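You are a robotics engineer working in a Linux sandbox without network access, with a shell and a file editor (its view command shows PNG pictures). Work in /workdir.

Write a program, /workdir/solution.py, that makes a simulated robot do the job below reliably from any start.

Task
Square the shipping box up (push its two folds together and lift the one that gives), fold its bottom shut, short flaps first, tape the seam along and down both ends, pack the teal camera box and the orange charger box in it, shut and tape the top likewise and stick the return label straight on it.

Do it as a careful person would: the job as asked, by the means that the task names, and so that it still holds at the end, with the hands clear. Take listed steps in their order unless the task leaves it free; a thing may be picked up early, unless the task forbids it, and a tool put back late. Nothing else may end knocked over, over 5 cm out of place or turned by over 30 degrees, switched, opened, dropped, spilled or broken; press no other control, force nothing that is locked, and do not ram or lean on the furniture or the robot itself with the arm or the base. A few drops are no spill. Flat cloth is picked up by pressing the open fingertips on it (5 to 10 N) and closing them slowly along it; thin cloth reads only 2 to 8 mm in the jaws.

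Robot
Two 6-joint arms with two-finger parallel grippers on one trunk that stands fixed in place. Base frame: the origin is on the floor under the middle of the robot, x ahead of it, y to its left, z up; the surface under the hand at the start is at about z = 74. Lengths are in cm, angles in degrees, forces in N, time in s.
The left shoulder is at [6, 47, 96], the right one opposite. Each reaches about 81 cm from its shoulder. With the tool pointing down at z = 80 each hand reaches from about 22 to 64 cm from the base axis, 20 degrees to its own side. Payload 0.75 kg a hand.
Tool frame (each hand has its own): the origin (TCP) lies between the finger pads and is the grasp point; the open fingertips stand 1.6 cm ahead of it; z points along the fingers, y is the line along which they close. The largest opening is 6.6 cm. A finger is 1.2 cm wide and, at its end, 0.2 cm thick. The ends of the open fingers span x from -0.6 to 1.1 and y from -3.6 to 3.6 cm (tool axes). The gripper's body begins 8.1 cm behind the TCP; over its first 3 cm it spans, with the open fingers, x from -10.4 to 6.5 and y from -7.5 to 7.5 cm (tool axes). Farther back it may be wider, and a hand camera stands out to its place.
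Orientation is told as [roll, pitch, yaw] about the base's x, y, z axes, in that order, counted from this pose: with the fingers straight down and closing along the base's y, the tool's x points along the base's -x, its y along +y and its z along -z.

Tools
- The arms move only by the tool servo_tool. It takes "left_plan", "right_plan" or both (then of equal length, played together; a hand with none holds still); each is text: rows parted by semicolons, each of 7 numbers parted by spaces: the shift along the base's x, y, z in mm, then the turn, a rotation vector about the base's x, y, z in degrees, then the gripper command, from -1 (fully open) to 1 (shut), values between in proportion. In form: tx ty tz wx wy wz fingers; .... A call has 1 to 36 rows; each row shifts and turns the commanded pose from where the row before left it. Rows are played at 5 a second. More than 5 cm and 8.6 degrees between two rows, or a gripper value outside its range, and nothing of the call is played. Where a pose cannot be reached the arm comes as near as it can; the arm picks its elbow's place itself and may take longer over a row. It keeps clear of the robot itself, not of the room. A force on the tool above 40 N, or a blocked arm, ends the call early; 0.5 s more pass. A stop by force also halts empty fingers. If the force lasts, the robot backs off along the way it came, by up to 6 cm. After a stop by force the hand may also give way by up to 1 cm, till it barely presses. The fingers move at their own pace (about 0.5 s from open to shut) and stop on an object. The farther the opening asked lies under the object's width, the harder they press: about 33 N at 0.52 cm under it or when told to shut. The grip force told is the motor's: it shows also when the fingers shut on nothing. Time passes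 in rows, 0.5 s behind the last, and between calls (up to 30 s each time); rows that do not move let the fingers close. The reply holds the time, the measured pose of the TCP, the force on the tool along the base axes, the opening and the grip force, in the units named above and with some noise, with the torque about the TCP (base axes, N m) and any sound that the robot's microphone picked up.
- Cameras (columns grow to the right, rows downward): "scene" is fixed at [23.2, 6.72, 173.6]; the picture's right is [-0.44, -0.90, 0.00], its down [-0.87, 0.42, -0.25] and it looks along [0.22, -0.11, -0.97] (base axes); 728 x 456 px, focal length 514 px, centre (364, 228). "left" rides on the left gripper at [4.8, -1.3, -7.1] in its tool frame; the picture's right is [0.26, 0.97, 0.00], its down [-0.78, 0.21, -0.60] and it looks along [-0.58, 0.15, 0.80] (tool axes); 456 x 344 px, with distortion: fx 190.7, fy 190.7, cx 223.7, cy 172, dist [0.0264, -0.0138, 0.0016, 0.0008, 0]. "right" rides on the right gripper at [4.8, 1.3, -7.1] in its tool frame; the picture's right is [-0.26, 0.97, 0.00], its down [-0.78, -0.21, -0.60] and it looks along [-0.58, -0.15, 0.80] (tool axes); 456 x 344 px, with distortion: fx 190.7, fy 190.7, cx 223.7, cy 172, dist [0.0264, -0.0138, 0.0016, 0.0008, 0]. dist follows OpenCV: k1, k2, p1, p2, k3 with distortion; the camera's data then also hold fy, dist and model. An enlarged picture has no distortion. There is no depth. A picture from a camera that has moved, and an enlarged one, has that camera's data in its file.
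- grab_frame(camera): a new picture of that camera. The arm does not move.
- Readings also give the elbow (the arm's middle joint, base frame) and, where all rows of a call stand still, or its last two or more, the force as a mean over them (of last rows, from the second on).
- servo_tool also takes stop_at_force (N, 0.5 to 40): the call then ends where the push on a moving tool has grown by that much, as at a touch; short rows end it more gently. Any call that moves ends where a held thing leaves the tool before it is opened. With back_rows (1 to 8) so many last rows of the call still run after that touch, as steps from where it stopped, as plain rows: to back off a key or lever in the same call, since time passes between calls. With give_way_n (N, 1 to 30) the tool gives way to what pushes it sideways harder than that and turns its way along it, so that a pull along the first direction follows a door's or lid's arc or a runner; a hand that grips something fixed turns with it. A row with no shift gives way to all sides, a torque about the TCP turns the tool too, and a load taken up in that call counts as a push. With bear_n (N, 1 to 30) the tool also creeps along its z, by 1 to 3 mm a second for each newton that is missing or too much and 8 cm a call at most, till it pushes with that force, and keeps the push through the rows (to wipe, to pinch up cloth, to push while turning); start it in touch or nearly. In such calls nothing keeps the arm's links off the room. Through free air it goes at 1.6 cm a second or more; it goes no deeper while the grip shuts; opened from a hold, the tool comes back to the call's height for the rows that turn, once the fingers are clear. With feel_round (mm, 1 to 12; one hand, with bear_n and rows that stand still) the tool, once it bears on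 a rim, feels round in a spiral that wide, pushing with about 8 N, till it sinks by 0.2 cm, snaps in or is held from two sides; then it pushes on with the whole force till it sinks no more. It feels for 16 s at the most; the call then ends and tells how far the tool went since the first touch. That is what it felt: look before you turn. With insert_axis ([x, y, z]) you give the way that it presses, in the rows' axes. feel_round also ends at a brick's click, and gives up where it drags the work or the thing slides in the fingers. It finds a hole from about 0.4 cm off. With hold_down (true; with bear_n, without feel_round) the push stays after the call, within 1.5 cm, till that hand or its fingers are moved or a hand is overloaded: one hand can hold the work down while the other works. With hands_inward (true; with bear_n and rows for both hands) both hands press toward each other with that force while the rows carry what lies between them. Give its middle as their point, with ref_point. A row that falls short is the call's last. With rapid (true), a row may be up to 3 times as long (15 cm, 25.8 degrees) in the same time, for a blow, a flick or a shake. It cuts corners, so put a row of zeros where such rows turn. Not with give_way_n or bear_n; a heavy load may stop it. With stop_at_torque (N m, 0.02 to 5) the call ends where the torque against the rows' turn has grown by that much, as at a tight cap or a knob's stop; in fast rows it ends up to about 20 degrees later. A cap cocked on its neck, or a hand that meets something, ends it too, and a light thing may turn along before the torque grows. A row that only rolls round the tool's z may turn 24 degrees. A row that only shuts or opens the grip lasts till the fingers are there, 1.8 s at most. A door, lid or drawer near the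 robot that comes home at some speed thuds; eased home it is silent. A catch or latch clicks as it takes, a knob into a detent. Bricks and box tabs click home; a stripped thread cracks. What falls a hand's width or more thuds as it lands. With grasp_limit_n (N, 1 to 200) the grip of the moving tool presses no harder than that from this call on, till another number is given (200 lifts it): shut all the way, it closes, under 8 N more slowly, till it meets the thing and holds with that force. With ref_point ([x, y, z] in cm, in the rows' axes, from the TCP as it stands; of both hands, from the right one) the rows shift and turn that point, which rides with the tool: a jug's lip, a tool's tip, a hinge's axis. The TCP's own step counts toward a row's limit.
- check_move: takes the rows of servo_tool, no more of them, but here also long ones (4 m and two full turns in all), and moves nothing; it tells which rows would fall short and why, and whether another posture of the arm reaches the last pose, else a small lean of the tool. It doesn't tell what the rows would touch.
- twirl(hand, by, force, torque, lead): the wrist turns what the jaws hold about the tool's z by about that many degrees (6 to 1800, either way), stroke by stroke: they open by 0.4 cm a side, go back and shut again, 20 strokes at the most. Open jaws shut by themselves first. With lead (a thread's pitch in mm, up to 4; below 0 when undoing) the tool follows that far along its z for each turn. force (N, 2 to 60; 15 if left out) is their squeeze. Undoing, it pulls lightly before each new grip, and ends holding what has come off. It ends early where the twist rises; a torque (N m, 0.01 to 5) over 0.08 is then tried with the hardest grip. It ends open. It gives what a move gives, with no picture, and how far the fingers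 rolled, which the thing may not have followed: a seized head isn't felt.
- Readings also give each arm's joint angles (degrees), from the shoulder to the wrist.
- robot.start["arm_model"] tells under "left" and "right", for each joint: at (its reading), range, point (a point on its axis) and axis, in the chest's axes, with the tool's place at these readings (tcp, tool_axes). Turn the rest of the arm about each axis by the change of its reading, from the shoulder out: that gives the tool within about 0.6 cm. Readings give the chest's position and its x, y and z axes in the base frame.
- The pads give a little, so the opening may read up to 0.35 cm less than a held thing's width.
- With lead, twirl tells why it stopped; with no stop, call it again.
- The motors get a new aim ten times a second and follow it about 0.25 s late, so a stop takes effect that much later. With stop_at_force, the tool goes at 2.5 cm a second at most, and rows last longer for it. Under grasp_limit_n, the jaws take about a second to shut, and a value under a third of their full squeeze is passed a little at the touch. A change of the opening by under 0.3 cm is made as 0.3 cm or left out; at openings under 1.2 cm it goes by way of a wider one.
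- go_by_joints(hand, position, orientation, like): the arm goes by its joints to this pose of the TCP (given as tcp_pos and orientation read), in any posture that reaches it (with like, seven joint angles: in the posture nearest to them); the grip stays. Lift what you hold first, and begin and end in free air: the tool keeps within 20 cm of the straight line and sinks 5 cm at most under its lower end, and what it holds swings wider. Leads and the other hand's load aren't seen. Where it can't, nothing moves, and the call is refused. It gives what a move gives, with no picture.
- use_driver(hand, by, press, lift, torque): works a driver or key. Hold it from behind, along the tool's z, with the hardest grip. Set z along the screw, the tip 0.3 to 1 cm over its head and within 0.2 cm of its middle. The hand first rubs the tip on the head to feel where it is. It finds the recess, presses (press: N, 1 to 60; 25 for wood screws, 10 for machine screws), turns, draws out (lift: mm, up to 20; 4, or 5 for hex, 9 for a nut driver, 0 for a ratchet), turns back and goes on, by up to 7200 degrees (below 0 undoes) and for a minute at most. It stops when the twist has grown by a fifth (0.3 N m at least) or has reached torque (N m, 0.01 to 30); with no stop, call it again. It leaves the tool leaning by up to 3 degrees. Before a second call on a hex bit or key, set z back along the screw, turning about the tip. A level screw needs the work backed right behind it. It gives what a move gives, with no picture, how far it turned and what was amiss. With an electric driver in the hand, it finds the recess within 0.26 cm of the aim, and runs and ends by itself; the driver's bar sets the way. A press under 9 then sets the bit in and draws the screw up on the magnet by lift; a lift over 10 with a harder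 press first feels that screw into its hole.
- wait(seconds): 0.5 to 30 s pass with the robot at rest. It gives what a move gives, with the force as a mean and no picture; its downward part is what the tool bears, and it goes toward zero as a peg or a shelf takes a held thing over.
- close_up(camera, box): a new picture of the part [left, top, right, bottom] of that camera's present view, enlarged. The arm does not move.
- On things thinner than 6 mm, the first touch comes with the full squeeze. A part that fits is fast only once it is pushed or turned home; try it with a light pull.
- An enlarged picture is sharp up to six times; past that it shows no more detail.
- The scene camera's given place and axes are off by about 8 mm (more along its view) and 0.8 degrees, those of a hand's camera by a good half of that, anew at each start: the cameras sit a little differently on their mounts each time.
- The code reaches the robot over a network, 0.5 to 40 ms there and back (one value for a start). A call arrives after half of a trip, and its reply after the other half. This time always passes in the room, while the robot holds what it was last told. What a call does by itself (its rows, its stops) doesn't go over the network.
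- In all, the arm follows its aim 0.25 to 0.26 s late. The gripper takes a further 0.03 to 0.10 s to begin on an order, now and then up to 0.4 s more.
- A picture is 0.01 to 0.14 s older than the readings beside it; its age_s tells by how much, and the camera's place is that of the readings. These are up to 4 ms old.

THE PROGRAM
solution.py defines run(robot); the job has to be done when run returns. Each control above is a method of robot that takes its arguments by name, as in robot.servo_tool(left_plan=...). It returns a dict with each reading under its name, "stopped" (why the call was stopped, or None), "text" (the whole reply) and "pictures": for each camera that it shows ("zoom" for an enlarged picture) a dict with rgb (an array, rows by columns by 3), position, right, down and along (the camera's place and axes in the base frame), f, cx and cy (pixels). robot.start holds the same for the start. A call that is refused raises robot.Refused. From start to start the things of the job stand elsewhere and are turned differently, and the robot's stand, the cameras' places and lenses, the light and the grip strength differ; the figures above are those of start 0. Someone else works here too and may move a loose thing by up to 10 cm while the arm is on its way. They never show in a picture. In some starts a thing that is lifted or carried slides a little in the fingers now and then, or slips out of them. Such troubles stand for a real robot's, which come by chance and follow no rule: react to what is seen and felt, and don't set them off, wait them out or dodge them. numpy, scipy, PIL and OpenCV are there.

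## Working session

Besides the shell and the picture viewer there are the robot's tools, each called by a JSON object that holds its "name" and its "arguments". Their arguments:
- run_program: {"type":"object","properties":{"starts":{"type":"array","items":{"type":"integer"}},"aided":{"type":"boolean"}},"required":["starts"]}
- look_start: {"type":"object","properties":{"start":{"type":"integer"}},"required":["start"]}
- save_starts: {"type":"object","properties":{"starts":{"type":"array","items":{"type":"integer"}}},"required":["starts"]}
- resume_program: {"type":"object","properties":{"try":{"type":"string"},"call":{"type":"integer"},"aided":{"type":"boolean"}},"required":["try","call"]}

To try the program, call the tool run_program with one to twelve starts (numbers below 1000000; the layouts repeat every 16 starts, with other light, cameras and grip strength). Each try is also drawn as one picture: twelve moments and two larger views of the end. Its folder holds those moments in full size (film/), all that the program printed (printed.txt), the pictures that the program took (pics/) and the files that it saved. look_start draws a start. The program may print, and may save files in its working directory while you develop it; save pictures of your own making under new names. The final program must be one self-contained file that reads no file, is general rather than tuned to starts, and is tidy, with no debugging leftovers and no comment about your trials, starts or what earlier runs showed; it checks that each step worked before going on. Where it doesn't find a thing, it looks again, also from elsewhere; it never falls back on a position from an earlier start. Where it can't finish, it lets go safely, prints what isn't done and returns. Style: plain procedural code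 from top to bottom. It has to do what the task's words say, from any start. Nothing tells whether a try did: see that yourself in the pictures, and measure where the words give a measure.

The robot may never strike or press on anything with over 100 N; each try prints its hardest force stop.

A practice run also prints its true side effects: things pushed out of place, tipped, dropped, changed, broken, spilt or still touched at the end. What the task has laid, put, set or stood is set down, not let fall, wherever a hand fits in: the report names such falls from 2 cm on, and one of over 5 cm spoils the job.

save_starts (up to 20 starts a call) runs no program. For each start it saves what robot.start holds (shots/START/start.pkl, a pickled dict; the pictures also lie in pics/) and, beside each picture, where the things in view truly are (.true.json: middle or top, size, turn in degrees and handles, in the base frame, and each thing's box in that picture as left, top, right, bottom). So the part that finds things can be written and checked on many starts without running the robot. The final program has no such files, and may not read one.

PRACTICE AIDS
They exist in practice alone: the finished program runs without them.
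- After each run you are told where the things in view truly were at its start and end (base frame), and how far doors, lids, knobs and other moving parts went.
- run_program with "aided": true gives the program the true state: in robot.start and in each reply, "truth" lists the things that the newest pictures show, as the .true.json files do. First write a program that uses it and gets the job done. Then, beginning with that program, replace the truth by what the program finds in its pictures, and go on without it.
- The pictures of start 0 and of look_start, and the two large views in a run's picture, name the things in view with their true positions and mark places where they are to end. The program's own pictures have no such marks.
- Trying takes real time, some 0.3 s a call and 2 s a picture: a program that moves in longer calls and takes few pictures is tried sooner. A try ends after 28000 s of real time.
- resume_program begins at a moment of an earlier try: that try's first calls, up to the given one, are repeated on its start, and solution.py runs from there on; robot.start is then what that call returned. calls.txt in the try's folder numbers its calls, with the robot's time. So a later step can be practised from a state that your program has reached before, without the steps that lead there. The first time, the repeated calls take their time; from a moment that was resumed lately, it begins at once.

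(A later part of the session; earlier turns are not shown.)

```bash
cd /workdir && cat dev/steps.py
```

```text
TAKE, GRASP = turn(Y, 97), turn(Y, 94)   # the tool's axes in those of the tape gun: as it lies, as it hangs
HOLD = np.array([.8, -1.7, -6.5])           # the TCP in the gun's axes
NOSE = GRASP.T @ ([0, -5, 14] - HOLD)            # the gun's roller in the tool's axes


def lean(toward, degrees):
    """The way the fingers point when they lean by so much from straight down toward this level direction."""
    return toward * sin(degrees) - Z * cos(degrees)


def either_roll(hand, tips, z, **side):
    """Of the two ways to roll the tool about z, the one that suits these fingertip places better."""
    axes = tool(z, **side)
    return max((axes, axes @ np.diag([-1, -1, 1])),
               key=lambda a: min(posture(hand, [(at_tip(t, a), a) for t in tips])[1], 15) - 20 * a[2, 0])


def drag_flat(c, u, v, to, to_u):
    spin = turn(Z, wrap(bearing(to_u) - bearing(u)))
    spots = {'right': -20 * u, 'left': -u}
    ways = {}
    for hand, spot in spots.items():
        axes = either_roll(hand, [c + spot, to + spin @ spot], lean(-u, 40) if hand == 'left' else lean(u, 15), y=v)
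        ways[hand] = [(at_tip(c + spot + 1.2 * Z, axes), axes), (at_tip(to + spin @ spot + 1.2 * Z, spin @ axes), spin @ axes)]
    ready(**{hand: [(way[0][0] + 12 * Z, way[0][1]), *way] for hand, way in ways.items()})
    move(**{hand: [(way[0][0] + 4 * Z, None, OPEN), (way[0][0] + 1.2 * Z,)] for hand, way in ways.items()}, step=2)
    heights = {hand: touch(hand)[2] for hand in HANDS}
    move(**{hand: [(None, None, None, -8 * Z), (np.append(way[1][0][:2], heights[hand]), way[1][1])] for hand, way in ways.items()},
         step=1.2, twist=3)
    go('right', push=FREE)
    move(right=[(S['goal']['right'][0] + 10 * Z,)], left=[(None, None, None, -20 * Z)])


def bend_back_flap(c, u, v, tilt=50):
    edge, hinge = c - 16 * u - 13.1 * v, c - 16 * u - 5.1 * v + .9 * Z
    axes = tool(lean(v, tilt), x=-u)
    lower = axes[:, 1] * np.sign(-axes[2, 1])
    at = lambda point: at_tip(point, axes) - 3.3 * lower
    way = [(at(edge - 8 * u + 15 * Z), axes), (at(edge), axes), (at(edge + 12 * v + 6 * Z), axes)]
    ready(right=way)
    move(right=[(at(edge - 1.2 * v + 6 * Z), None, OPEN), (at(edge - 1.2 * v + 1.2 * Z),)], step=2)
    down = touch('right')
    off = Z * (down - at(edge))[2]
    move(right=[(down + .7 * Z,), (down + .2 * Z,), (down + .2 * Z + 2.3 * v,)], step=.4)
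    move(right=[(down + .9 * Z + 2.3 * v,), (down + Z + 3.7 * v,)], step=.3)
    arc = lambda a: at(hinge + 6 * (Z * sin(a) - v * cos(a))) + off
    move(right=[(arc(a),) for a in range(10, 161, 10)], step=1.1)
    call('wait', seconds=3)
    move(right=[(arc(a),) for a in (140, 120, 100, 80)] + [(arc(60) - 3 * v,)], step=2)


def crack_walls(c, u, v):
    axes = tool(lean(unit(v + .3 * u), 42), x=-u)
    pin = c - 8.3 * u - 8.3 * v
    move(right=[(None, None, SHUT), (at_tip(pin - 3 * v + 5 * Z, axes), axes), (at_tip(pin + 1.6 * Z, axes),)], step=2)
    touch('right')
    go('right', push=-20 * Z)
    go('left', push=FREE)
    shift('left', 10 * Z + 6 * u)
    hold = c - 7 * u - 5.4 * v + 6.8 * Z
    pinch = either_roll('left', [hold], lean(-u, 45), y=v)
    move(left=[(hold - 7 * pinch[:, 2], pinch, gap(5)), (hold,)], step=2); show()
    set_grip('left', SHUT, 4); show('left')
    lifted = lambda a: (hold + 16 * (u * (1 - cos(a)) + Z * sin(a)),)
    move(left=[lifted(a) for a in (5, 10, 20, 30, 45)], step=1.2)
    snap(); tr()
    go('right', push=FREE)
    move(right=[(S['goal']['right'][0] + Z,), (S['goal']['right'][0] - 4 * v + 5 * Z,)], step=2)
    move(left=[lifted(a) for a in (30, 20, 12)], step=1.5)
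    set_grip('left', OPEN)
    move(left=[(S['goal']['left'][0] - 9 * S['goal']['left'][1][:, 2],)], right=[(S['goal']['right'][0] + 12 * Z - 8 * u,)])


def push_folds(c, u, v, slide):
    fold, knee = c + 11.2 * u, c - 11 * u + .35 * Z
    stop = either_roll('left', [fold, fold - slide * u], lean(-u, 38), x=v)
    slid = lambda a: -u * slide * (1 - cos(min(a, 90)))

    def nest(a, side):
        tilt = 27 if a <= 90 else math.degrees(math.asin(.42 * sin(a)))
        axes = tool(lean(u, tilt), x=side * v)
        along = u * cos(a) - Z * sin(a)
        corner = knee + slid(a) - 16 * along - .45 * (u * sin(a) + Z * cos(a))
        tip = corner + 2.5 * (axes[:, 2] if a < 90 - tilt else along)
        tip[2] = max(tip[2], TABLE + .3)
        return at_tip(tip, axes) + 3.3 * (u * cos(tilt) + Z * sin(tilt)), axes
    side = max((1, -1), key=lambda side: posture('right', [nest(a, side) for a in range(5, 170, 20)])[1])
    start, axes = nest(6, side)
    start = start - 3 * u
    ready(right=[(start + 12 * Z, axes)] + [nest(a, side) for a in range(5, 170, 20)],
          left=[(at_tip(fold + 4 * u + 16 * Z, stop), stop), (at_tip(fold, stop), stop)])
    move(left=[(at_tip(fold + 1.5 * u + 8 * Z, stop), stop, SHUT), (at_tip(fold + 1.5 * u + 1.2 * Z, stop),)],
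         right=[(start + 5 * Z, None, OPEN), (start + .5 * Z,)], step=2)
    down = touch('left') + TIP * stop[:, 2] + .2 * Z - 2.2 * u
    stopping = lambda a: (at_tip(down + slid(a), turn(v, -max(a - 60, 0) / 4) @ stop), turn(v, -max(a - 60, 0) / 4) @ stop)
    shove = lambda a: min(a / 9, 7) * u
    for part in ((6, 12, 20, 30, 40, 50, 60), (70, 80, 90, 98, 106)):
        move(right=[(*nest(a, side), None, shove(a)) for a in part], left=[(*stopping(a), None, -shove(a)) for a in part], step=1.2); show(); snap(); tr()
    move(right=[(None, None, None, 3 * u - 8 * Z)], left=[(None, None, None, FREE)]); show()
    move(left=[(S['goal']['left'][0] + 8 * u + 5 * Z,), (S['goal']['left'][0] + 18 * u + 14 * Z,)]); snap(); tr(); mark('upright')
    move(right=[(*nest(a, side), None, 2 * u - 4 * Z) for a in (115, 127)], step=1.2); show('right'); snap(); tr()
    call('wait', seconds=25); snap(); tr()
    move(right=[(*nest(a, side), None, FREE) for a in range(120, 60, -10)], step=1.5); snap(); tr()
    shift('right', 8 * Z - 4 * u)


def stand_up(c, u, v, to, to_u):
    """Pinch the right short flap of the lying box and roll the box onto its far end."""
    spin = wrap(bearing(to_u) - bearing(u))
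    axes = tool(lean(v, 68), x=-Z)
    hold, heel = c - 10.8 * u - 10.2 * v + 11 * Z, c + 13.1 * v

    def rolled(a, up=0.):
        m = turn(Z, spin * a / 90) @ turn(u, a)
        return heel + (to - 8 * np.cross(to_u, Z) - heel) * a / 90 + up * Z + m @ (hold - heel), m @ axes
    way = [rolled(a, 1.) for a in range(0, 91, 10)]
    ready(right=[(hold - 7 * axes[:, 2] + 6 * Z - 12 * u, axes), (hold - 6 * axes[:, 2], axes), *way])
    move(right=[(hold - 6 * axes[:, 2], None, OPEN), (hold,)], step=2)
    set_grip('right', SHUT, 4); show('right')
    move(right=way, step=1.5, twist=4)
    move(right=[rolled(90, -.2)], step=.4); show('right'); snap(); tr()
    set_grip('right', gap(4))
    go('right', S['goal']['right'][0] + 6 * Z, tool(lean(to_u, 10), x=-X))


def on_short_flap(hand, c, u, rim, a, off=0., hold=False):
    """The pose and push of a hand whose shut fingertips bear on its short flap at angle a, or stand off it.

    A hand that is to hold the flap ends near the hinge and leant back, out of the long flaps' way."""
    out = SIDE[hand] * u
    if hold:
        a = min(a, 124)
        radius, slant = np.interp(a, (0, 40, 100), (7, 6, 4.3)), np.interp(a, (0, 100), (30, 44))
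    else:
        radius, slant = np.interp(a, (0, 40, 90), (7, 6, 5.5)), np.interp(a, (0, 90, 150), (30, 22, 0) if hand == 'left' else (8, 12, 0))
    outer = out * cos(a) + Z * sin(a)
    tip = c + 11.2 * out + (2.5 + .7 * hold) * np.cross(u, Z) + (rim - .3) * Z + radius * (Z * cos(a) - out * sin(a)) + (.6 + off) * outer
    axes = tool(lean(-out, slant), x=-out)
    if hand == 'right':
        axes = turn(u, -np.interp(a, (0, 80, 120), (28, 12, 0))) @ axes
    axes = leaning(hand, tip, axes)
    return at_tip(tip, axes), axes, None, -outer * (0 if off else np.interp(a, (0, 12, 40, 90), (2, 6, 5, 3)))


def fold_short_flaps(c, u, rim, hold):
    """Push both short flaps in at once, so far down into the box that they spring back to about level.

    With hold, the near flap meets what is packed before that, and the left hand stays on it."""
    at = lambda hand, a, off=0.: on_short_flap(hand, c, u, rim, a, off, hold and hand == 'left')
    angles = range(0, 151, 10)
    ready(**{hand: [(at(hand, 0, 4)[0] + 3 * Z, at(hand, 0, 7)[1])] + [at(hand, a) for a in angles] for hand in HANDS})
    move(**{hand: [(*at(hand, 0, 4)[:2], SHUT), at(hand, 0, 1)] for hand in HANDS}, step=1.5)
    for part in (angles[:4], angles[4:10], angles[10:]):
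        move(**{hand: [at(hand, a) for a in part] for hand in HANDS}, step=.7); show(); snap(); tr()
    call('wait', seconds=20)
    move(**{hand: [at(hand, a, .1) for a in (140, 120, 100, 90)] + [at(hand, 90, 6), at(hand, 80, 10)]
            for hand in HANDS[hold:]}, step=1.5)
    if hold:
        go('left', push=-11 * Z); show(); snap(); tr()


def on_long_flap(hand, c, u, rim, a, off=0.):
    """The pose and push of a hand whose shut fingertips bear on its long flap at angle a, or stand off it."""
    out = SIDE[hand] * np.cross(u, Z)
    axes = tool(lean(unit(-out - .1 * u), np.interp(a, (-45, 40), (75, 55))), x=-Z)
    radius, outer = np.interp(a, (-40, 0, 40, 90), (6.2, 6.8, 6.4, 5.7)), out * cos(a) + Z * sin(a)
    along = np.interp(a, (30, 80), (2, 5.5 if hand == 'left' else 0))
    tip = c + along * u + 8.2 * out + rim * Z + radius * (Z * cos(a) - out * sin(a)) + (.4 + off) * outer
    return at_tip(tip, axes), axes, None, -outer * (0 if off else np.interp(a, (-40, 0, 80, 90), (1, 2, 4, 10)))


def push_long_flap(hand, c, u, rim, rest):
    """Push a long flap down from where it rests, and stay on it."""
    at = lambda a, off=0.: on_long_flap(hand, c, u, rim, a, off)
    way = [at(a) for a in (*np.arange(rest, 85, 10), 90)]
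    ready(**{hand: [(at(rest, 5)[0] + 5 * Z + 3 * SIDE[hand] * np.cross(u, Z), way[0][1]), *way]})
    move(**{hand: [(*at(rest, 4)[:2], SHUT), at(rest, 1)]}, step=1.5); snap(); tr()
    for part in (way[:4], way[4:]):
        move(**{hand: part}, step=.5); show(); snap(); tr()
    mark(hand)


def hold_seam(c, u, rim):
    """Move the left fingertips onto the seam, where they hold both long flaps, and take the right hand away."""
    v = np.cross(u, Z)
    left, right = (on_long_flap(hand, c, u, rim, 90)[0] for hand in HANDS)
    move(left=[(None, None, None, FREE), (left + .8 * Z,), (left + .8 * Z - 4.2 * v,), (left - 4.2 * v,), (None, None, None, -10 * Z)], step=.7); show(); snap(); tr()
    move(right=[(None, None, None, FREE), (right + 2 * Z,), (right + 10 * Z - 8 * v,)], step=2)


def shut_bottom(c, u, rim, angles, to, to_u):
    """Crease and fold the long flaps of the light, empty box one after the other, while the other hand holds it."""
    styles = pinch_long_flaps(c, u, rim, angles, (-5, 38), to, to_u)
    for hand, first, most in (('right', angles[1], 38), ('left', angles[0], -5)):
        rest = .55 * most + .45 * first
        at = lambda a, back=0.: pinching(hand, to, to_u, rim, styles[hand], a, back)
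        move(**{hand: [at(a) for a in np.linspace(first, most, 7)]}, step=.6, twist=4); show(); snap(); tr()
        move(**{hand: [at(rest), *[(None, None, gap(4.5))] * 3, at(rest, 7)]}, step=1.5, twist=5); tr()
        push_long_flap(hand, to, to_u, rim, rest)
    hold_seam(to, to_u, rim)


def shut_top(c, u, rim, angles):
    fold_short_flaps(c, u, rim, True); mark('short')
    push_long_flap('right', c, u, rim, angles[1])
    pos, axes = S['goal']['left']
    move(left=[(None, None, None, FREE), (pos - 5 * axes[:, 2] + Z,), (pos - 12 * axes[:, 2] + 4 * Z,)], step=1.); snap(); tr()
    push_long_flap('left', c, u, rim, angles[0])
    hold_seam(c, u, rim)


def carry(c, u, rim, to, to_u):
    """Pinch the right short flap of the empty, open box and stand the box elsewhere."""
    v, spin = np.cross(u, Z), wrap(bearing(to_u) - bearing(u))
    hold = -11.2 * u - 2 * v + (rim + 4.5) * Z

    def carried(axes, part, up=0.):
        m = turn(Z, spin * part)
        return c + (to - c) * part + m @ hold + up * Z, m @ axes
    axes = max((tool(lean(v, 22), y=side * u) for side in (1, -1)),
               key=lambda axes: posture('right', [carried(axes, part) for part in (0, .3, .6, 1)])[1])
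    way = [carried(axes, part, 1.2) for part in np.linspace(0, 1, 7)]
    ready(right=[(c + hold - 8 * axes[:, 2], axes), *way])
    move(right=[(None, None, OPEN), carried(axes, 0)], step=2)
    set_grip('right', SHUT, 4); show('right')
    move(right=way, step=1.2, twist=4)
    move(right=[carried(axes, 1, -.2)], step=.4); snap(); tr()
    set_grip('right', gap(4))
    shift('right', -8 * S['goal']['right'][1][:, 2])


def spread_long_flaps(c, u, rim, to, to_u):
    """Slide the box to its place and bend both long flaps outward, so that a hand fits in between them."""
    styles = pinch_long_flaps(c, u, rim, (0, 0), (-62, -62), to, to_u)
    at = lambda hand, a, back=0.: pinching(hand, to, to_u, rim, styles[hand], a, back)
    move(**{hand: [at(hand, a) for a in (-15, -30, -45, -62, -45, -33)] for hand in HANDS}, step=.6, twist=4); show(); snap(); tr()
    move(**{hand: [(None, None, gap(4.5))] * 3 + [at(hand, -33, 7)] for hand in HANDS}, step=2)


def pinching(hand, c, u, rim, style, a, back=0.):
    """The pose in which a hand has its long flap, standing at angle a, between the fingers."""
    roll, slant = style
    m, axes = turn(u, -SIDE[hand] * a), tool(lean(-u, slant), x=roll * u)
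    return c + (3 + 3.5 * SIDE[hand]) * u + SIDE[hand] * 8.2 * np.cross(u, Z) + rim * Z + m @ (5.5 * Z - back * axes[:, 2]), m @ axes


def pinch_long_flaps(c, u, rim, angles, then, to, to_u):
    """Pinch both long flaps, which stand at these angles, and slide the box to its place; gives the hands' styles."""
    styles, ways, spin = {}, {}, wrap(bearing(to_u) - bearing(u))
    for hand, first, later in zip(HANDS, angles, then):
        choices = {style: [pinching(hand, c, u, rim, style, first, 7)]
                   + [pinching(hand, c + (to - c) * part, turn(Z, spin * part) @ u, rim + up, style, first)
                      for part, up in ((0, 0), (0, .5), (.5, .5), (1, .5), (1, 0))]
                   + [pinching(hand, to, to_u, rim, style, a) for a in np.linspace(first, later, 5)]
                   for style in ((1, 28), (-1, 28), (1, 12), (-1, 12))}
        styles[hand] = max(choices, key=lambda style: posture(hand, choices[style])[1]); print(hand, [round(posture(hand, way)[1]) for way in choices.values()])
        ways[hand] = choices[styles[hand]]
    ready(**ways)
    move(**{hand: [(None, None, OPEN), way[1]] for hand, way in ways.items()}, step=2)
    move(**{hand: [(None, None, SHUT)] * 4 for hand in HANDS}); show(); snap(); tr()
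    move(**{hand: way[2:6] for hand, way in ways.items()}, step=.7, twist=3); show(); snap(); tr()
    return styles


def gun_axes(m, psi):
    """The gun's axes when it is drawn along m with its nose sloping down and back by psi."""
    return tool(-m * cos(psi) - Z * sin(psi), y=-m * sin(psi) + Z * cos(psi))


def take_gun(g, a, m):
    """Grip the lying gun by its handle and raise it over its nose till it hangs."""
    lying, hold = tool(a, y=np.cross(Z, a)), HOLD
    nose = np.array([[x, -5 + 1.3 * sin(k), 14 + 1.3 * cos(k)] for x in (2.9, -2.5) for k in range(0, 360, 30)])
    foot = g + lying @ [0, -5, 14]

    def raised(part):
        _, axes = between((g, lying), (g, gun_axes(m, 75)), part)
        pos = foot - 12 * part * X + max(-42 - foot[1], 0) * part ** 2 * Y + axes @ (hold - [0, -5, 14])
        pos[2] = TABLE - ((nose - hold) @ axes[2]).min() + .2 * part
        return pos, axes @ TAKE
    way = [raised(k / 10) for k in range(11)]
    start, axes = way[0]
    ready(right=[(start + 12 * Z, axes), *way])
    move(right=[(start - 5 * axes[:, 2], None, OPEN), (start,)], step=1.5)
    set_grip('right', SHUT, 5); S['gun_side'] = 1; gun_in_hand()
    for part in (way[:3], way[3:6], way[6:]):
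        move(right=part, step=1.2, twist=4); gun_in_hand()
    S['load']['right'] = (5.5, GRASP.T @ -hold, NOSE)
    shift('right', 12 * Z, step=1.5); gun_in_hand()
    return way


def tape_seam(c, m, rim):
    """Draw the gun up the far wall, along the seam and down the near wall, and cut the tape there.

    The roller presses on a wall when the hand is rolled on past the gun's slope, so that the handle wedges in the jaws."""
    v, aim, steer = np.cross(m, Z), 0., 0.

    def at(s, z, psi, push=FREE, cant=0.):
        axes = gun_axes(m, psi) @ GRASP
        return c + s * m + steer * v + (rim + z) * Z - axes @ NOSE, axes @ turn(Z, cant), None, push

    def roller():
        pos, axes = pose('right')
        gaping = max(S['now']['right_width'] - width, 0)
        torque = (axes.T @ S['now']['right_wrist_torque'])[2]
        return np.array([m, v, Z]) @ (pos + axes @ turn(Z, math.copysign(gaping * (50 - 31 * gaping), torque)) @ NOSE - c - rim * Z)

    def draw(*way, step=.4):
        nonlocal steer
        reply = move(right=[at(*place) for place in way], step=step, twist=3)
        steer = np.clip(steer + .5 * (aim - roller()[1]), aim - 2, aim + 2); peek(c, m, '%.0fN %d read %s' % (np.linalg.norm(S['push']['right']), way[-1][4] if len(way[-1]) > 4 else 0, f1(roller())))
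        return str(reply.get('heard'))

    def wedge(s, z, psi, side):
        """Roll the hand on till the tape takes; gives the roll that holds it there, or None."""
        for cant in side * np.arange(0, most, 3.5):
            if 'rip' in draw((s, z, psi, 4.5 * side * m, cant)):
                return cant + 3 * side
        return None
    pos, axes = at(-14.8, -3.7, 78)[:2]
    move(right=[(pos - 14 * v, axes), (pos,)], step=1.5, twist=4); mark('beside')
    width, most = S['now']['right_width'], np.interp(S['now']['right_grasp_force'], (18, 33), (29, 15))
    for aim in (0, -1.4, 1.4, 0):
        steer = aim
        draw((-14.3, -3.7, 78))
        draw((-13.2, -3.7, 78))
        cant = wedge(-12.65, -3.7, 78, 1)
        if cant is not None:
            break
        draw((-12.65, -3.7, 78), (-14.3, -3.7, 78))
    for k, z in enumerate((-5.2, -3, -1.2, .2)):
        draw((-12.65, z, 78, 4.5 * m, cant + k))
    draw((-12.65, .4, 78, 3 * m))
    edge = roller()[0] + 1.3
    for high in (3.6, 4.4, 5.2):
        draw((edge - 1.3, high, 78, m), (edge + 2.2, high, 78))
        if roller()[0] > edge + .7:
            break
    draw((edge + 2.2, 2, 78), (edge + 2.2, 2, 78, -7 * Z))
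    draw((edge + 5, 2, 78, -8 * Z))
    held = S['goal']['left'][0]
    move(left=[(None, None, None, FREE), (held + 1.5 * Z,), (held + 1.5 * Z + 6.5 * v,), (held + 6.5 * v,), (None, None, None, -8 * Z)], step=.7); mark('aside')
    for s, psi in ((-2, 72), (2, 64), (6, 52), (9.5, 38)):
        draw((s, 2, psi, -7.5 * Z), step=.5)
    level = roller()[2]; mark('top')
    for s in np.arange(10.1, 15.7, .6):
        draw((s, 2, 38, -7 * Z))
        if roller()[2] < level - .8:
            break
    draw((14, -1.5, 36), (13.2, -1.5, 36))
    cant = wedge(12.65, -1.8, 36, -1)
    for k, z in enumerate((-3.4, -5)):
        draw((12.65, z, 36, -4.5 * m, cant - k))
    mark('down')
    for psi in range(42, 73, 5):
        if 'snap' in draw((12.65, -5, psi, -4.5 * m, cant)):
            break
    move(right=[at(12.65, -5, psi), at(14.5, -5, psi), at(14.5, 5, 62)], step=1.)


def return_gun(way):
    """Lay the gun down the way that it was raised."""
    pos, axes = way[-1]
    move(right=[(S['goal']['right'][0] - 16 * Y,), (pos + 8 * Z, axes), (pos + 1.5 * Z,)], step=2, twist=5)
    S['load']['right'] = EMPTY
    move(right=way[::-1], step=1.2, twist=4); gun_in_hand()
    set_grip('right', OPEN)
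    shift('right', 12 * Z)


def turn_over(c, u, to):
    """Hold the box between both hands by its long walls and roll it half round, its open end swinging toward the robot."""
    v = np.cross(u, Z)
    corners = np.array([side * 11.2 * u + z * Z for side in (1, -1) for z in (-11.5, 6.8)])

    def holding(hand, a, out=0., up=0.):
        m, tilt = turn(v, a), np.interp(a, (0, 180), (13, -13))
        axes = tool(m @ (-SIDE[hand] * v * cos(tilt) - Z * sin(tilt)), x=m @ Z)
        return at_tip(c + (to - c) * a / 180 + (up - (corners @ m[2]).min()) * Z + SIDE[hand] * (8.2 + out) * v, axes), axes
    ways = {hand: [holding(hand, a, 0, .8) for a in range(0, 181, 10)] for hand in HANDS}
    for hand in HANDS: print(hand, posture(hand, [holding(hand, 0, 5, 8)] + ways[hand]))
    ready(**{hand: [holding(hand, 0, 5, 8), *way] for hand, way in ways.items()})
    move(**{hand: [(*holding(hand, 0, 4), OPEN), holding(hand, 0, 1)] for hand in HANDS}, step=2)
    move(**{hand: [holding(hand, 0), (None, None, None, -10 * SIDE[hand] * v)] for hand in HANDS}, step=.4); show(); snap(); tr()
    for part in (slice(0, 5), slice(5, 10), slice(10, 15), slice(15, 19)):
        move(**{hand: way[part] for hand, way in ways.items()}, step=1.2, twist=5); show(); snap(); tr()
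    move(**{hand: [holding(hand, 180, 0, -.7)] for hand in HANDS}, step=.4); show(); snap(); tr()
    move(**{hand: [(None, None, None, FREE), holding(hand, 180, 1.5), holding(hand, 180, 5, 3), holding(hand, 180, 7, 14)] for hand in HANDS}, step=1.2)


def holding_item(place, along, height, up=0.):
    """The left hand's pose on a small box that stands at this place, with the hand's camera toward along."""
    axes = tool(lean(-along, 14), x=along)
    return place + (height - .3 + up) * Z, axes


def pack(name, c, u, slot, cant):
    v, height = np.cross(u, Z), SIZE[name][2]
    place, along = see_item(name)

    def at(s, up):
        pos, axes = holding_item(c + s * u - v + .7 * Z, v, height, up + 2.5 * sin(cant))
        return pos, turn(v, cant) @ axes

    def carried(pos, axes):
        return pos, leaning('left', pos + TIP * axes[:, 2], axes, 12)
    drop = [carried(*at(slot / 2, 19)), carried(*at(slot / 2, 12)), at(slot / 2, 5), at(slot, 5), at(slot, 0)]
    ways = [[holding_item(place, side * along, height, up) for up in (12, 0, 19)] + drop for side in (1, -1)]
    way = max(ways, key=lambda way: posture('left', way)[1]); print(name, f1([posture("left", way)[1] for way in ways]))
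    ready(left=way)
    move(left=[(None, None, OPEN), (way[1][0] + 3 * Z,)], step=2)
    move(left=way[1:2], step=.8)
    set_grip('left', SHUT, 4); show('left')
    move(left=way[2:4], step=2, twist=6); show('left'); snap(); tr()
    move(left=way[4:7], step=1.2); show('left'); snap(); tr()
    move(left=[way[7], (way[7][0] - .3 * Z,)], step=.5); show('left'); snap(); tr(); print(truth().get(name))
    set_grip('left', gap(5.8))
    move(left=way[6:2:-1], step=1.5); snap(); tr(); print(truth().get(name))


def slide_box(c, u, rim, angles, to, to_u):
    styles = pinch_long_flaps(c, u, rim, angles, angles, to, to_u)
    move(**{hand: [(None, None, gap(4.5))] * 3 + [pinching(hand, to, to_u, rim, styles[hand], a, 7)] for hand, a in zip(HANDS, angles)}, step=2)


def holding_label(tip, along, tilt, roll):
    """The left hand's pose with its fingertips at tip on a label that leaves them toward along, sloping down by tilt."""
    ahead = along * cos(tilt) - Z * sin(tilt)
    normal = along * sin(tilt) + Z * cos(tilt)
    axes = tool(turn(normal, -24) @ ahead, y=roll * normal)
    return at_tip(tip, axes), axes


def take_label(g, along, c, u):
    """Pinch the label where it overhangs the feeder and peel it off; gives the hand's roll."""
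    tab = g - 4.1 * along
    ways = {roll: [holding_label(tab - back * along + up * Z, along, 25, roll) for back, up in ((7, 8), (4, 0), (0, 0), (1, 4.5), (2, 10), (6, 16))]
            + [holding_label(c + 2 * u - 4 * np.cross(u, Z) + up * Z, -u, tilt, roll) for up, tilt in ((23, 25), (13, 40))] for roll in (1, -1)}
    roll = max(ways, key=lambda roll: posture('left', ways[roll])[1])
    way = ways[roll]
    ready(left=way)
    move(left=[(*way[1], gap(3.5))], step=2)
    move(left=[way[2]], step=.6)
    set_grip('left', SHUT, 4)
    move(left=way[3:6], step=.7)
    return roll


def stick_label(c, u, rim, roll):
    """Lay the label on the right long flap, far end first, pin it there, let go of it and pat it down."""
    v = np.cross(u, Z)
    middle, axes = c + rim * Z - 4.2 * v, tool(lean(unit(v + .3 * u), 35), x=-Z)
    held = lambda s, up, tilt=40: holding_label(middle + s * u + up * Z, -u, tilt, roll)
    on = lambda s, across, up=0., push=0.: (at_tip(middle + s * u + across * v + (up + .2) * Z, axes), axes, SHUT, -push * Z)
    ready(right=[on(-4, -6, 12), on(-5, 0), on(5, 0)])
    move(left=[held(1.2, 12, 25)], step=1.5, twist=4)
    move(left=[held(1.2, 6.3, 28), held(2, 5, 30), held(2.7, 3.7, 35), held(3.3, 2.5)], step=.4, twist=2); lab()
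    move(right=[on(-4.3, 0, 2), on(-4.3, 0), on(-4.3, 0, 0, 5)], step=1); lab()
    set_grip('left', gap(1.5))
    move(left=[held(7, 3.5), held(11, 8)], step=.5); lab()
    park('left')
    move(right=[on(-4.3, 0), on(-4.3, 0, 1.5)], step=.7)
    for across in (0, 2.3, -2.3):
        move(right=[on(s, across, up, push) for s in np.linspace(-4.6, 4.6, 3 if across else 5)
                    for up, push in ((1.5, 0), (0, 0), (0, 8), (0, 8), (0, 8), (0, 0), (1.5, 0))], step=.8); lab()
    shift('right', 8 * Z - 5 * v)
```

```bash
cd /workdir && cat dev/stub.py dev/dbg.py build.py dev/t_ba.py; ls dev | tr '\n' ' '
```

```text
TABLE = 74.
def see_lying():
    snap(); tr(); t = truth()['shipping box']; u = -heading(t['yaw'])
    return np.array([*t['centre'][:2], TABLE]), u, np.cross(u, Z)
def see_wall():
    return ang('left wall')
def see_standing():
    snap(); tr(); T = truth(); t = T['shipping box']; u = -heading(t['yaw'])
    u = u*np.sign(u@heading(150)); v = np.cross(u, Z); front = np.array(t['centre'])
    side = np.sign((np.array(T.get('shipping box inside', D['all']['shipping box inside'])['top'])-front)@v)
    mid = front+8.15*side*v
    if 'shipping box back wall' in T: mid = (front+T['shipping box back wall']['centre'])/2
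    return np.array([*mid[:2], TABLE]), u, v


def see_gun():
    t = D.get('all', {}).get('red tape gun') or {'centre': [49.7, -45.2, 76.9], 'yaw': 17}
    return np.array(t['centre']), heading(t['yaw'])
def gun_in_hand(look=True):
    if look: snap()
    if 'red tape gun' not in truth(): snap('right')
    if 'red tape gun' not in truth(): snap('left')
    if 'red tape gun' not in truth(): print('gun unseen'); return D.setdefault('inhand', (turn(Y, -60)@[0, -3.3, 20.5], turn(Y, -60)))
    t = truth()['red tape gun']; p, R = pose('right'); c = np.array(t['centre']); d = R.T@(c-np.array(t['handles'][0]))
    s = S['gun_side']; a = unit([d[0], 0, d[2]]); G = tool(a, y=s*Y); pry = math.degrees(math.asin(s*d[1]/np.linalg.norm(d)))-10.25
    G = turn(G[:, 0], -pry)@G; rol = R.T@(c-p)+G@[0, -5, 14]
    print(f"[{D['n']}] gun phi={math.degrees(math.atan2(s*d[0], d[2])):.0f} pry={pry:.0f} h={f1(R.T@(np.array(t['handles'][0])-p))} roller={f1(p+R@rol)} w={S['now']['right_width']} F={f1(force('right'), 0)}")
    D['inhand'] = rol, G
    return rol, G
SIZE = {'teal camera box': (11.5, 5, 4.2), 'orange charger box': (9, 5, 3.4)}
def see_item(name):
    snap(); t = D['all'][name]
    return np.array([*t['centre'][:2], TABLE]), heading(t['yaw'])


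def see_label():
    snap(); t = D['all']['return label']
    return np.array(t['centre']), np.cross(Z, heading(t['yaw']))
# ---- development helpers
import json, pickle, os, builtins, time
np.set_printoptions(precision=2, suppress=True, linewidth=200)
D = {'n': 0, 'verbose': True}
def print(*a, **k):
    with open('log.txt', 'a') as f: builtins.print(*a, file=f, **k)
_call = call
def call(name, **kw):
    r = _call(name, **kw); D['n'] += 1; D['last'] = r
    if 'truth' in r: D['truth'] = {t['name']: t for t in r['truth']}; D.setdefault('all', {}).update(D['truth'])
    if 'left_tcp_pos' in r:
        with open('data.jsonl', 'a') as f:
            f.write(json.dumps({'n': D['n'], 'name': name, 'kw': {k: v for k, v in kw.items() if 'plan' not in k}, 'aim': {h: [S['aim'][h][0].tolist(), S['aim'][h][1].tolist()] for h in HANDS},
                                'goal': {h: [np.array(S['goal'][h][0]).tolist(), S['goal'][h][1].tolist()] for h in HANDS}, 'r': {k: v for k, v in r.items() if k not in ('pictures',)}})+'\n')
        for l in r['text'].split('\n'):
            if not l.startswith(('left_', 'right_', 'left joints', 'right joints', 'chest', 'clock', 'stops so', 'heard: rip')): print(f"[{D['n']}] >>", l[:170])
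    for c, pic in r.get('pictures', {}).items():
        nm = f"p{D['n']:03d}_{'z' if c == 'zoom' else ''}{kw.get('camera', c)[0]}"
        cv2.imwrite(nm+'.png', pic['rgb'][..., ::-1])
        json.dump({**{k: (v.tolist() if hasattr(v, 'tolist') else v) for k, v in pic.items() if k != 'rgb'}, 'truth': r.get('truth'), 'now': {k: v for k, v in S['now'].items() if k.startswith(('left_', 'right_'))}}, open(nm+'.json', 'w'))
    return r
def f1(v, n=1): return ' '.join(f'{x:.{n}f}' for x in v)
def show(hands=HANDS, tag=''):
    r = S['now']
    for h in ([hands] if isinstance(hands, str) else hands):
        p, R = pose(h); c, Rc = S['goal'][h]
        print(f"[{D['n']}]{tag} {h[0].upper()} p={f1(p)} e={f1(p-c)} eR={f1(turn_between(Rc, R), 0)} F={f1(r[h+'_contact_force'], 0)} w={r[h+'_width']}")
def truth(): return D.get('truth', {})
def tr(tag=''):
    T = truth(); s = ''
    if 'shipping box' in T:
        t = T['shipping box']; s += f"c={f1(t['centre'])} yaw={t['yaw']:.0f} tilt={t['tilt']}"
    ab = {'left': 'L', 'right': 'R', 'front': 'F', 'back': 'K', 'wall': 'w', 'top': 't', 'bottom': 'b', 'flap': ''}
    s += ' '+' '.join(sorted((''.join(ab[w] for w in n.split()[2:])[::-1]+f"={t['now']:.0f}") for n, t in T.items() if 'now' in t and abs(t['now']) >= .5))
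    print(f"[{D['n']}] T{tag}", s)
def mark(tag='end'):
    pickle.dump(({k: v for k, v in S.items() if k != 'robot'}, {k: v for k, v in D.items() if k != 'last'}), open(f'state_{tag}.pkl', 'wb'))
    print('MARK', tag, D['n'], 't=', S['now']['clock'])
def init(robot):
    if RESUME:
        s, d = pickle.load(open(RESUME, 'rb')); S.update(s); D.update(d); S['robot'] = robot; S.setdefault('load', dict.fromkeys(HANDS, EMPTY))
        if 'truth' in robot.start: D['truth'] = {t['name']: t for t in robot.start['truth']}
    else:
        begin(robot); D['truth'] = {t['name']: t for t in robot.start.get('truth', [])}
    if START in OFFSETS and not D.get('calibrated'):
        for h, o in zip(HANDS, OFFSETS[START]):
            S['joints'][h] = S['joints'][h]+o-S['offset'][h]; S['offset'][h] = np.array(o); S['goal'][h] = chain(h, S['joints'][h])[2:]
OFFSETS = {3: ([.4, .1, -.3, -1.5, -.3, .9], [2.17, -.24, .14, -6.47, .35, .9]), 2: ([.7, -.3, .8, -.3, -2.7, 4.8], [.7, 1, -.8, -2.1, -.7, -.3]), 10: ([-.7, -.8, .3, 3.8, -.8, -.7], [.1, .5, -.5, -2.2, 1.6, .3])}
def sync():
    park(*HANDS)
def snap(cam='scene'): return call('grab_frame', camera=cam)['pictures'][cam]
def dproject(pic, P):
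    d = np.array(P, float)-pic['position']
    return np.stack([d@pic['right']/(d@pic['along'])*pic['f']+pic['cx'], d@pic['down']/(d@pic['along'])*pic['f']+pic['cy']], -1)
def campic(cam):
    if cam == 'scene': return S['scene']
    p, R = pose(cam); s = 1 if cam == 'right' else -1
    return {'position': p+R@[4.8, 1.3*s, -7.1], 'right': R@[-.26*s, .97, 0], 'down': R@[-.78, -.21*s, -.6], 'along': R@[-.58, -.15*s, .8], 'f': 190.7, 'cx': 223.7, 'cy': 172}
def zoom(cam, P, rad):
    pic = campic(cam); u, v = dproject(pic, P); s = rad*pic['f']/((np.array(P)-pic['position'])@pic['along'])
    W, H = (728, 456) if cam == 'scene' else (456, 344)
    b = [max(0, u-s*W/H), max(0, v-s), min(W, u+s*W/H), min(H, v+s)]
    try: return call('close_up', camera=cam, box=[int(x) for x in b])['pictures']['zoom']
    except S['robot'].Refused as e: D['n'] += 1; print('zoom refused', e)
import re
_m = re.search(r'start(\d+)', os.getcwd()); START = int(_m.group(1)) if _m else 0; VAR = START//16
def boxframe():
    t = truth()['shipping box inside']; u = -heading(t['yaw']); v = np.cross(u, Z)
    return np.array([*t['top'][:2], 74.])+4.5*v, u, v
def _dump(tag):
    pickle.dump(({k: v for k, v in S.items() if k not in ('robot', 'scene', 'now')} | {'now': {k: v for k, v in S['now'].items() if k not in ('pictures', 'truth')}, 'scene': {k: v for k, v in S['scene'].items() if k != 'rgb'}},
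                 {k: v for k, v in D.items() if k != 'last'}), open(f'state_{tag}.pkl', 'wb'))
def _after(f):
    def g(*a, **k):
        r = f(*a, **k); _dump(D['n'])
        if ('out of reach' in r['text'] or 'passed its limit' in r['text']) and D.get('strict', True): show(); raise Abort()
        return r
    return g
move = _after(move)
_touch = touch
def touch(h, *a, **k):
    n = D['n']; q = _touch(h, *a, **k); print('  touch', h, D['n']-n, None if q is None else f1(q, 2), f1(force(h), 0)); return q
def best(hand, tips, z, pref=0, **k):
    R = tool(z, **k); tips = np.reshape(tips, (-1, 3))
    return max((R, R@np.diag([-1, -1, 1])), key=lambda R: min(posture(hand, [(at_tip(t, R), R) for t in tips])[1], 15)-R[2, 0]*20)
def press(h, d, force, step=.3, n=14):
    for k in range(n):
        r = shift(h, d*step)
        if -np.array(r[h+'_contact_force'])@d > force or r['stopped']: break
    show(h, ' press')
def ang(n): return truth().get('shipping box '+n, {}).get('now')
def check(h, poses):
    p, R = S['aim'][h]; rows = []
    for q, Rq in poses:
        rows.append(' '.join('%.2f' % x for x in (*(10*(q-p)), *turn_between(R, Rq), S['grip'][h]))); p, R = q, Rq
    r = _call('check_move', **{h+'_plan': ';'.join(rows)}); D['n'] += 1
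    return r['text']

class Abort(Exception): pass
def run(robot):
    try: exp(robot)
    except Abort: print('ABORT')
    except Exception:
        import traceback; print('\n'.join(l.strip()[:150] for l in traceback.format_exc().split('\n')[-9:] if l.strip() and '^' not in l and '~' not in l))
def gun(tag=''):
    t = truth().get('red tape gun')
    if not t: print('no gun'); return
    p, R = pose('right'); c = np.array(t['centre']); h = np.array(t['handles'][0])
    print(f"[{D['n']}] GUN{tag} c={f1(c)} yaw={t['yaw']} tilt={t['tilt']} in tool: h={f1(R.T@(h-p))} c-h={f1(R.T@(c-h))} w={S['now']['right_width']} g={S['now']['right_grasp_force']}")
def look_pose(h, eye, target, rolls=range(0, 360, 20)):
    s = 1 if h == 'right' else -1
    C = tool([-.58, -.15*s, .8], x=[-.26*s, .97, 0]); best = None
    for r in rolls:
        d = unit(np.array(target)-eye); R = turn(d, r)@tool(d, y=Z)@C.T
        p = eye-R@[4.8, 1.3*s, -7.1]; q, sl = posture(h, [(p, R)])
        low = min((p+R@k)[2] for k in ([-10.4, 0, -8], [6.5, 0, -8], [0, 7.5, -8], [0, -7.5, -8], [0, 3.6, 1.6], [0, -3.6, 1.6]))
        sc = min(sl, 15)+min(low-78, 0)*5-abs(wrap(r))*.03
        if best is None or sc > best[0]: best = (sc, p, R)
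    return best[1:]
def peek(c,m,tag=''):
    T=S['now']['right_wrist_torque']; P,phi,pry=true_roller(c,m); b=truth().get('shipping box',{}); R=pose('right')[1]
    psi=math.degrees(math.atan2(R[:,1]@-m,R[2,1]))-pry
    print(f"[{D['n']}] {tag} true", f1(P), 'Tz=%.2f psi=%.0f phi=%.1f pry=%.0f w=%.2f'%(T@R[:,2],psi,phi,pry,S['now']['right_width']), f1(b.get('centre',[])[:2]), ang('front bottom flap') or ang('front top flap'), S['now'].get('heard') or '')
def true_roller(c,m):
    snap(); t=truth().get('red tape gun'); p,R=pose('right')
    if not t: return np.zeros(3),0,0
    cc=np.array(t['centre']); d=R.T@(cc-np.array(t['handles'][0])); a=unit([d[0],0,d[2]]); G=tool(a,y=Y); pry=math.degrees(math.asin(d[1]/np.linalg.norm(d)))-10.25
    G=R@turn(G[:,0],-pry)@G; P=cc+G@[0,-5,14]-c; v=np.cross(m,Z)
    return np.array([P@m,P@v,P[2]]), math.degrees(math.atan2(d[0],d[2])), pry
def lab():
    snap(); t=truth().get('return label'); b=D['all']['shipping box']; u=-heading(b['yaw']); u=u*np.sign(u@heading(150)); v=np.cross(u,Z); F=np.array([u,v,Z]); o=np.array(b['centre'])+8.15*v+5.3*Z
    print(f"[{D['n']}] label", t and (f1(F@(t['centre']-o)),t['yaw'],t['tilt'],t['foot_top_z']), b['centre'], b['yaw'], S['now'].get('heard') or '')
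#!/usr/bin/env python3
"""build.py exp.py [try tag]  -> solution.py = libs + dbg + exp ; prints try and call for resume_program"""
import sys,re,pickle,glob,os
exp=open(sys.argv[1]).read(); res='None'
if len(sys.argv)>2:
    d=sorted(glob.glob(f'runs/{sys.argv[2]}*'))[0]; f=os.path.abspath(f"{d}/state_{sys.argv[3] if len(sys.argv)>3 else 'end'}.pkl")
    print('RESUME',d.split('/')[1],'call',pickle.load(open(f,'rb'))[1]['n']); res=repr(f)
libs=re.search(r'#LIBS (.*)',exp); libs=libs.group(1).split() if libs else ['core']
open('solution.py','w').write("\n\n".join(open(f'dev/{l}.py').read() for l in libs+['dbg'])+'\nRESUME='+res+'\n'+exp)
compile(open('solution.py').read(),'solution.py','exec')
import sys,glob,json,pickle,time
exec(open('/workdir/dev/core.py').read())
np.set_printoptions(precision=2,suppress=True,linewidth=200)
def rot(v): return Rotation.from_rotvec(v,degrees=True).as_matrix()
def loadpic(f):
    J=json.load(open(f)); J['rgb']=cv2.imread(f[:-5]+'.png')[...,::-1].copy(); J['cam']={'l':'left','r':'right','s':'scene'}[f[-6]]
    J['eye']=np.array(J['position']); J['axes']=np.array([J['right'],J['down'],J['along']]).T
    J['q']={h:np.delete(np.array(J['now'][h+'_joint angles'],float),2) for h in HANDS}; J['name']=f.split('/')[-1][:-5]; return J
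def setup(st):
    start=pickle.load(open(f'/workdir/shots/{st}/start.pkl','rb'))
    S['shoulder']={hand: np.array(start['chest position']) + start['arm_model'][hand]['point'][1] for hand in HANDS}
def place(p,offset,mount):
    eye,axes=p['eye']+p['axes']@mount[:3],p['axes']@rot(mount[3:])
    if p['cam']=='scene': return eye,axes
    q=p['q'][p['cam']]; (a,A),(b,B)=chain(p['cam'],q+offset)[2:],chain(p['cam'],q)[2:]
    return a+A@B.T@(eye-b),A@B.T@axes
def project(p,eye,axes,P):
    d=(P-eye)@axes; return d[...,:2]/d[...,2:]*p['f']+[p['cx']-.5,p['cy']-.5]
def rays(p,axes,uv): return np.column_stack([(uv-[p['cx']-.5,p['cy']-.5])/p['f'],np.ones(len(uv))])@axes.T
def flatten(p,centre,normal,scale=10,size=(700,560)):
    a=unit(np.cross(Z,normal)); b=np.cross(a,normal)
    uv=np.float32([[0,0],[size[0],0],size,[0,size[1]]])
    K=np.array([[p['f'],0,p['cx']-.5],[0,p['f'],p['cy']-.5],[0,0,1]])
    H=K@p['axes'].T@np.column_stack([a/scale,b/scale,centre-(a*size[0]+b*size[1])/2/scale-p['eye']])
    g=cv2.cvtColor(p['rgb'],cv2.COLOR_RGB2GRAY)
    return cv2.warpPerspective(g,H,size,flags=cv2.INTER_CUBIC|cv2.WARP_INVERSE_MAP),H,g
def detail(g):
    g=g.astype(np.float32); g=cv2.GaussianBlur(g,(0,0),1); d=g-cv2.GaussianBlur(g,(0,0),6)
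    return np.clip(128+50*d/np.sqrt(cv2.GaussianBlur(d*d,(0,0),10)+20),0,255).astype(np.uint8)
def match(pics,verbose=True):
    sift=cv2.SIFT_create(1500); flat=[flatten(p,np.array([72,-12,87.]),unit([-.81,0,.59])) for p in pics]
    F=[sift.detectAndCompute(f[0],None) for f in flat]; bf=cv2.BFMatcher()
    def pair(i,j):
        M=[m for m,n in bf.knnMatch(F[i][1],F[j][1],2) if m.distance<.8*n.distance]
        if len(M)<12: return None,np.zeros((0,2))
        a,b=np.float32([F[i][0][m.queryIdx].pt for m in M]),np.float32([F[j][0][m.trainIdx].pt for m in M])
        H,ok=cv2.findHomography(a,b,cv2.RANSAC,2.5); return H,a[ok[:,0]>0]
    cand=sorted((i for i,p in enumerate(pics) if p['cam']!='scene'),key=lambda i:-len(F[i][0]))[:4]
    allp={i:[pair(i,j) for j in range(len(pics))] for i in cand}
    ref=max(cand,key=lambda i:sum(np.sqrt(len(x[1])) for j,x in enumerate(allp[i]) if j!=i))
    R=detail(flat[ref][0]); out={}
    for j,(H,a) in enumerate(allp[ref]):
        if j==ref or len(a)<20:
            if j!=ref and verbose: print('few',pics[j]['name'],len(a))
            continue
        Hj=flat[j][1]@H; mask=cv2.fillConvexPoly(np.zeros_like(R),cv2.convexHull(a.astype(np.int32)),1)
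        c=cv2.goodFeaturesToTrack(R,300,.05,10,mask=mask,blockSize=7)
        for it in range(2):
            W=detail(cv2.warpPerspective(flat[j][2],Hj,R.shape[::-1],flags=cv2.INTER_CUBIC|cv2.WARP_INVERSE_MAP))
            d,st,_=cv2.calcOpticalFlowPyrLK(R,W,c,None,winSize=(21,21),maxLevel=1)
            G,ok=cv2.findHomography(c,d,cv2.RANSAC,.8); Hj=Hj@G
        k=c[ok[:,0]>0]; e=np.std(cv2.perspectiveTransform(k,G)-d[ok[:,0]>0])
        k=k[np.linspace(0,len(k)-1,30).astype(int)]
        out[j]=(cv2.perspectiveTransform(k,flat[ref][1])[:,0].astype(float),cv2.perspectiveTransform(k,Hj)[:,0].astype(float))
        if verbose>1: print(pics[j]['name'],len(a),len(c),ok.sum(),round(e,2))
    return ref,out
NOISE=np.array([.08,.08,.08,.15,.15,.2])
def bundle(pics,ref,M,use=None,noise=NOISE,px=.15):
    M={j:m for j,m in M.items() if use is None or j in use}
    idx=[ref]+[j for j in M if pics[j]['cam']!='scene']; cams=['left','right','scene']
    prior=np.r_[[1.5,1,1,4,4,4]*2,[.3]*3,[.4]*3,[.3]*3,[.4]*3,.6,.6,1.,[.6]*3,20,1,1,np.tile(noise,len(idx))]
    def cam(j,x):
        k=cams.index(pics[j]['cam']); n=x[33+6*idx.index(j):][:6] if k<2 else 0
        return place(pics[j],x[6*k:6*k+6]+n,x[12+6*k:18+6*k])
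    def res(y):
        x=y*prior; nrm=np.array([-.81+.59*x[32],x[31],.59+.81*x[32]]); c=np.array([72+x[30],-12,87]); eye,axes=cam(ref,x); r=[y]
        for j,(a,b) in M.items():
            d=rays(pics[ref],axes,a); P=eye+d*((c-eye)@nrm/(d@nrm))[:,None]
            r.append((project(pics[j],*cam(j,x),P)-b).ravel()/px)
        return np.concatenate(r)
    s=optimize.least_squares(res,np.zeros(len(prior)),method='lm',xtol=1e-4,ftol=1e-4); x=s.x*prior
    cov=np.linalg.inv(s.jac.T@s.jac)*np.outer(prior,prior)
    return x,np.std(s.fun[len(prior):])*px,idx,cov
if __name__=='__main__':
    d=sys.argv[1]; setup(int(d.split('start')[1])); fs=sorted(glob.glob(d+'/p*_z*.json'))
    pics=[loadpic(f) for f in fs[:1]+[f for f in fs if f[-6]!='s']]
    t=time.time(); ref,M=match(pics,1); print('match',time.time()-t,ref,len(M)); pickle.dump((pics,ref,M),open(d+'/m.pkl','wb'))
    t=time.time(); x,e,idx,cov=bundle(pics,ref,M); print('ba',time.time()-t,'px',e); sd=np.sqrt(np.diag(cov))
    for k,n in enumerate(('offL','offR','mL','mR','scene')): print(n,x[6*k:6*k+6],sd[6*k:6*k+6])
    print(x[30:33]); N=x[33:].reshape(-1,6); print('noise std',N.std(0))
    for j,n in sorted(zip(idx,N.tolist())): print(pics[j]['name'],pics[j]['q'][pics[j]['cam']].round(),np.array(n))
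    np.save(d+'/x.npy',x[:33])
core.py dbg.py e1.py e10.py e11.py e12.py e13.py e14.py e15.py e16.py e17.py e18.py e19.py e2.py e20.py e21.py e22.py e23.py e24.py e25.py e26.py e27.py e28.py e29.py e3.py e30.py e31.py e32.py e33.py e34.py e35.py e36.py e37.py e38.py e39.py e4.py e40.py e41.py e42.py e43.py e44.py e45.py e46.py e47.py e5.py e6.py e7.py e8.py e9.py gunlib.py lib0.py ov.py steps.py stub.py sub.py t_ba.py t_ba2.py t_ba3.py t_cal.py t_cal2.py t_cal3.py t_design.py t_design2.py t_fit.py t_fk.py t_gun.py t_gun2.py t_gun3.py t_gun4.py t_gun5.py t_gun6.py t_lay.py t_pl.py t_reach.py t_roll.py t_stiff.py t_tilt.py t_top.py truecam.py 
```

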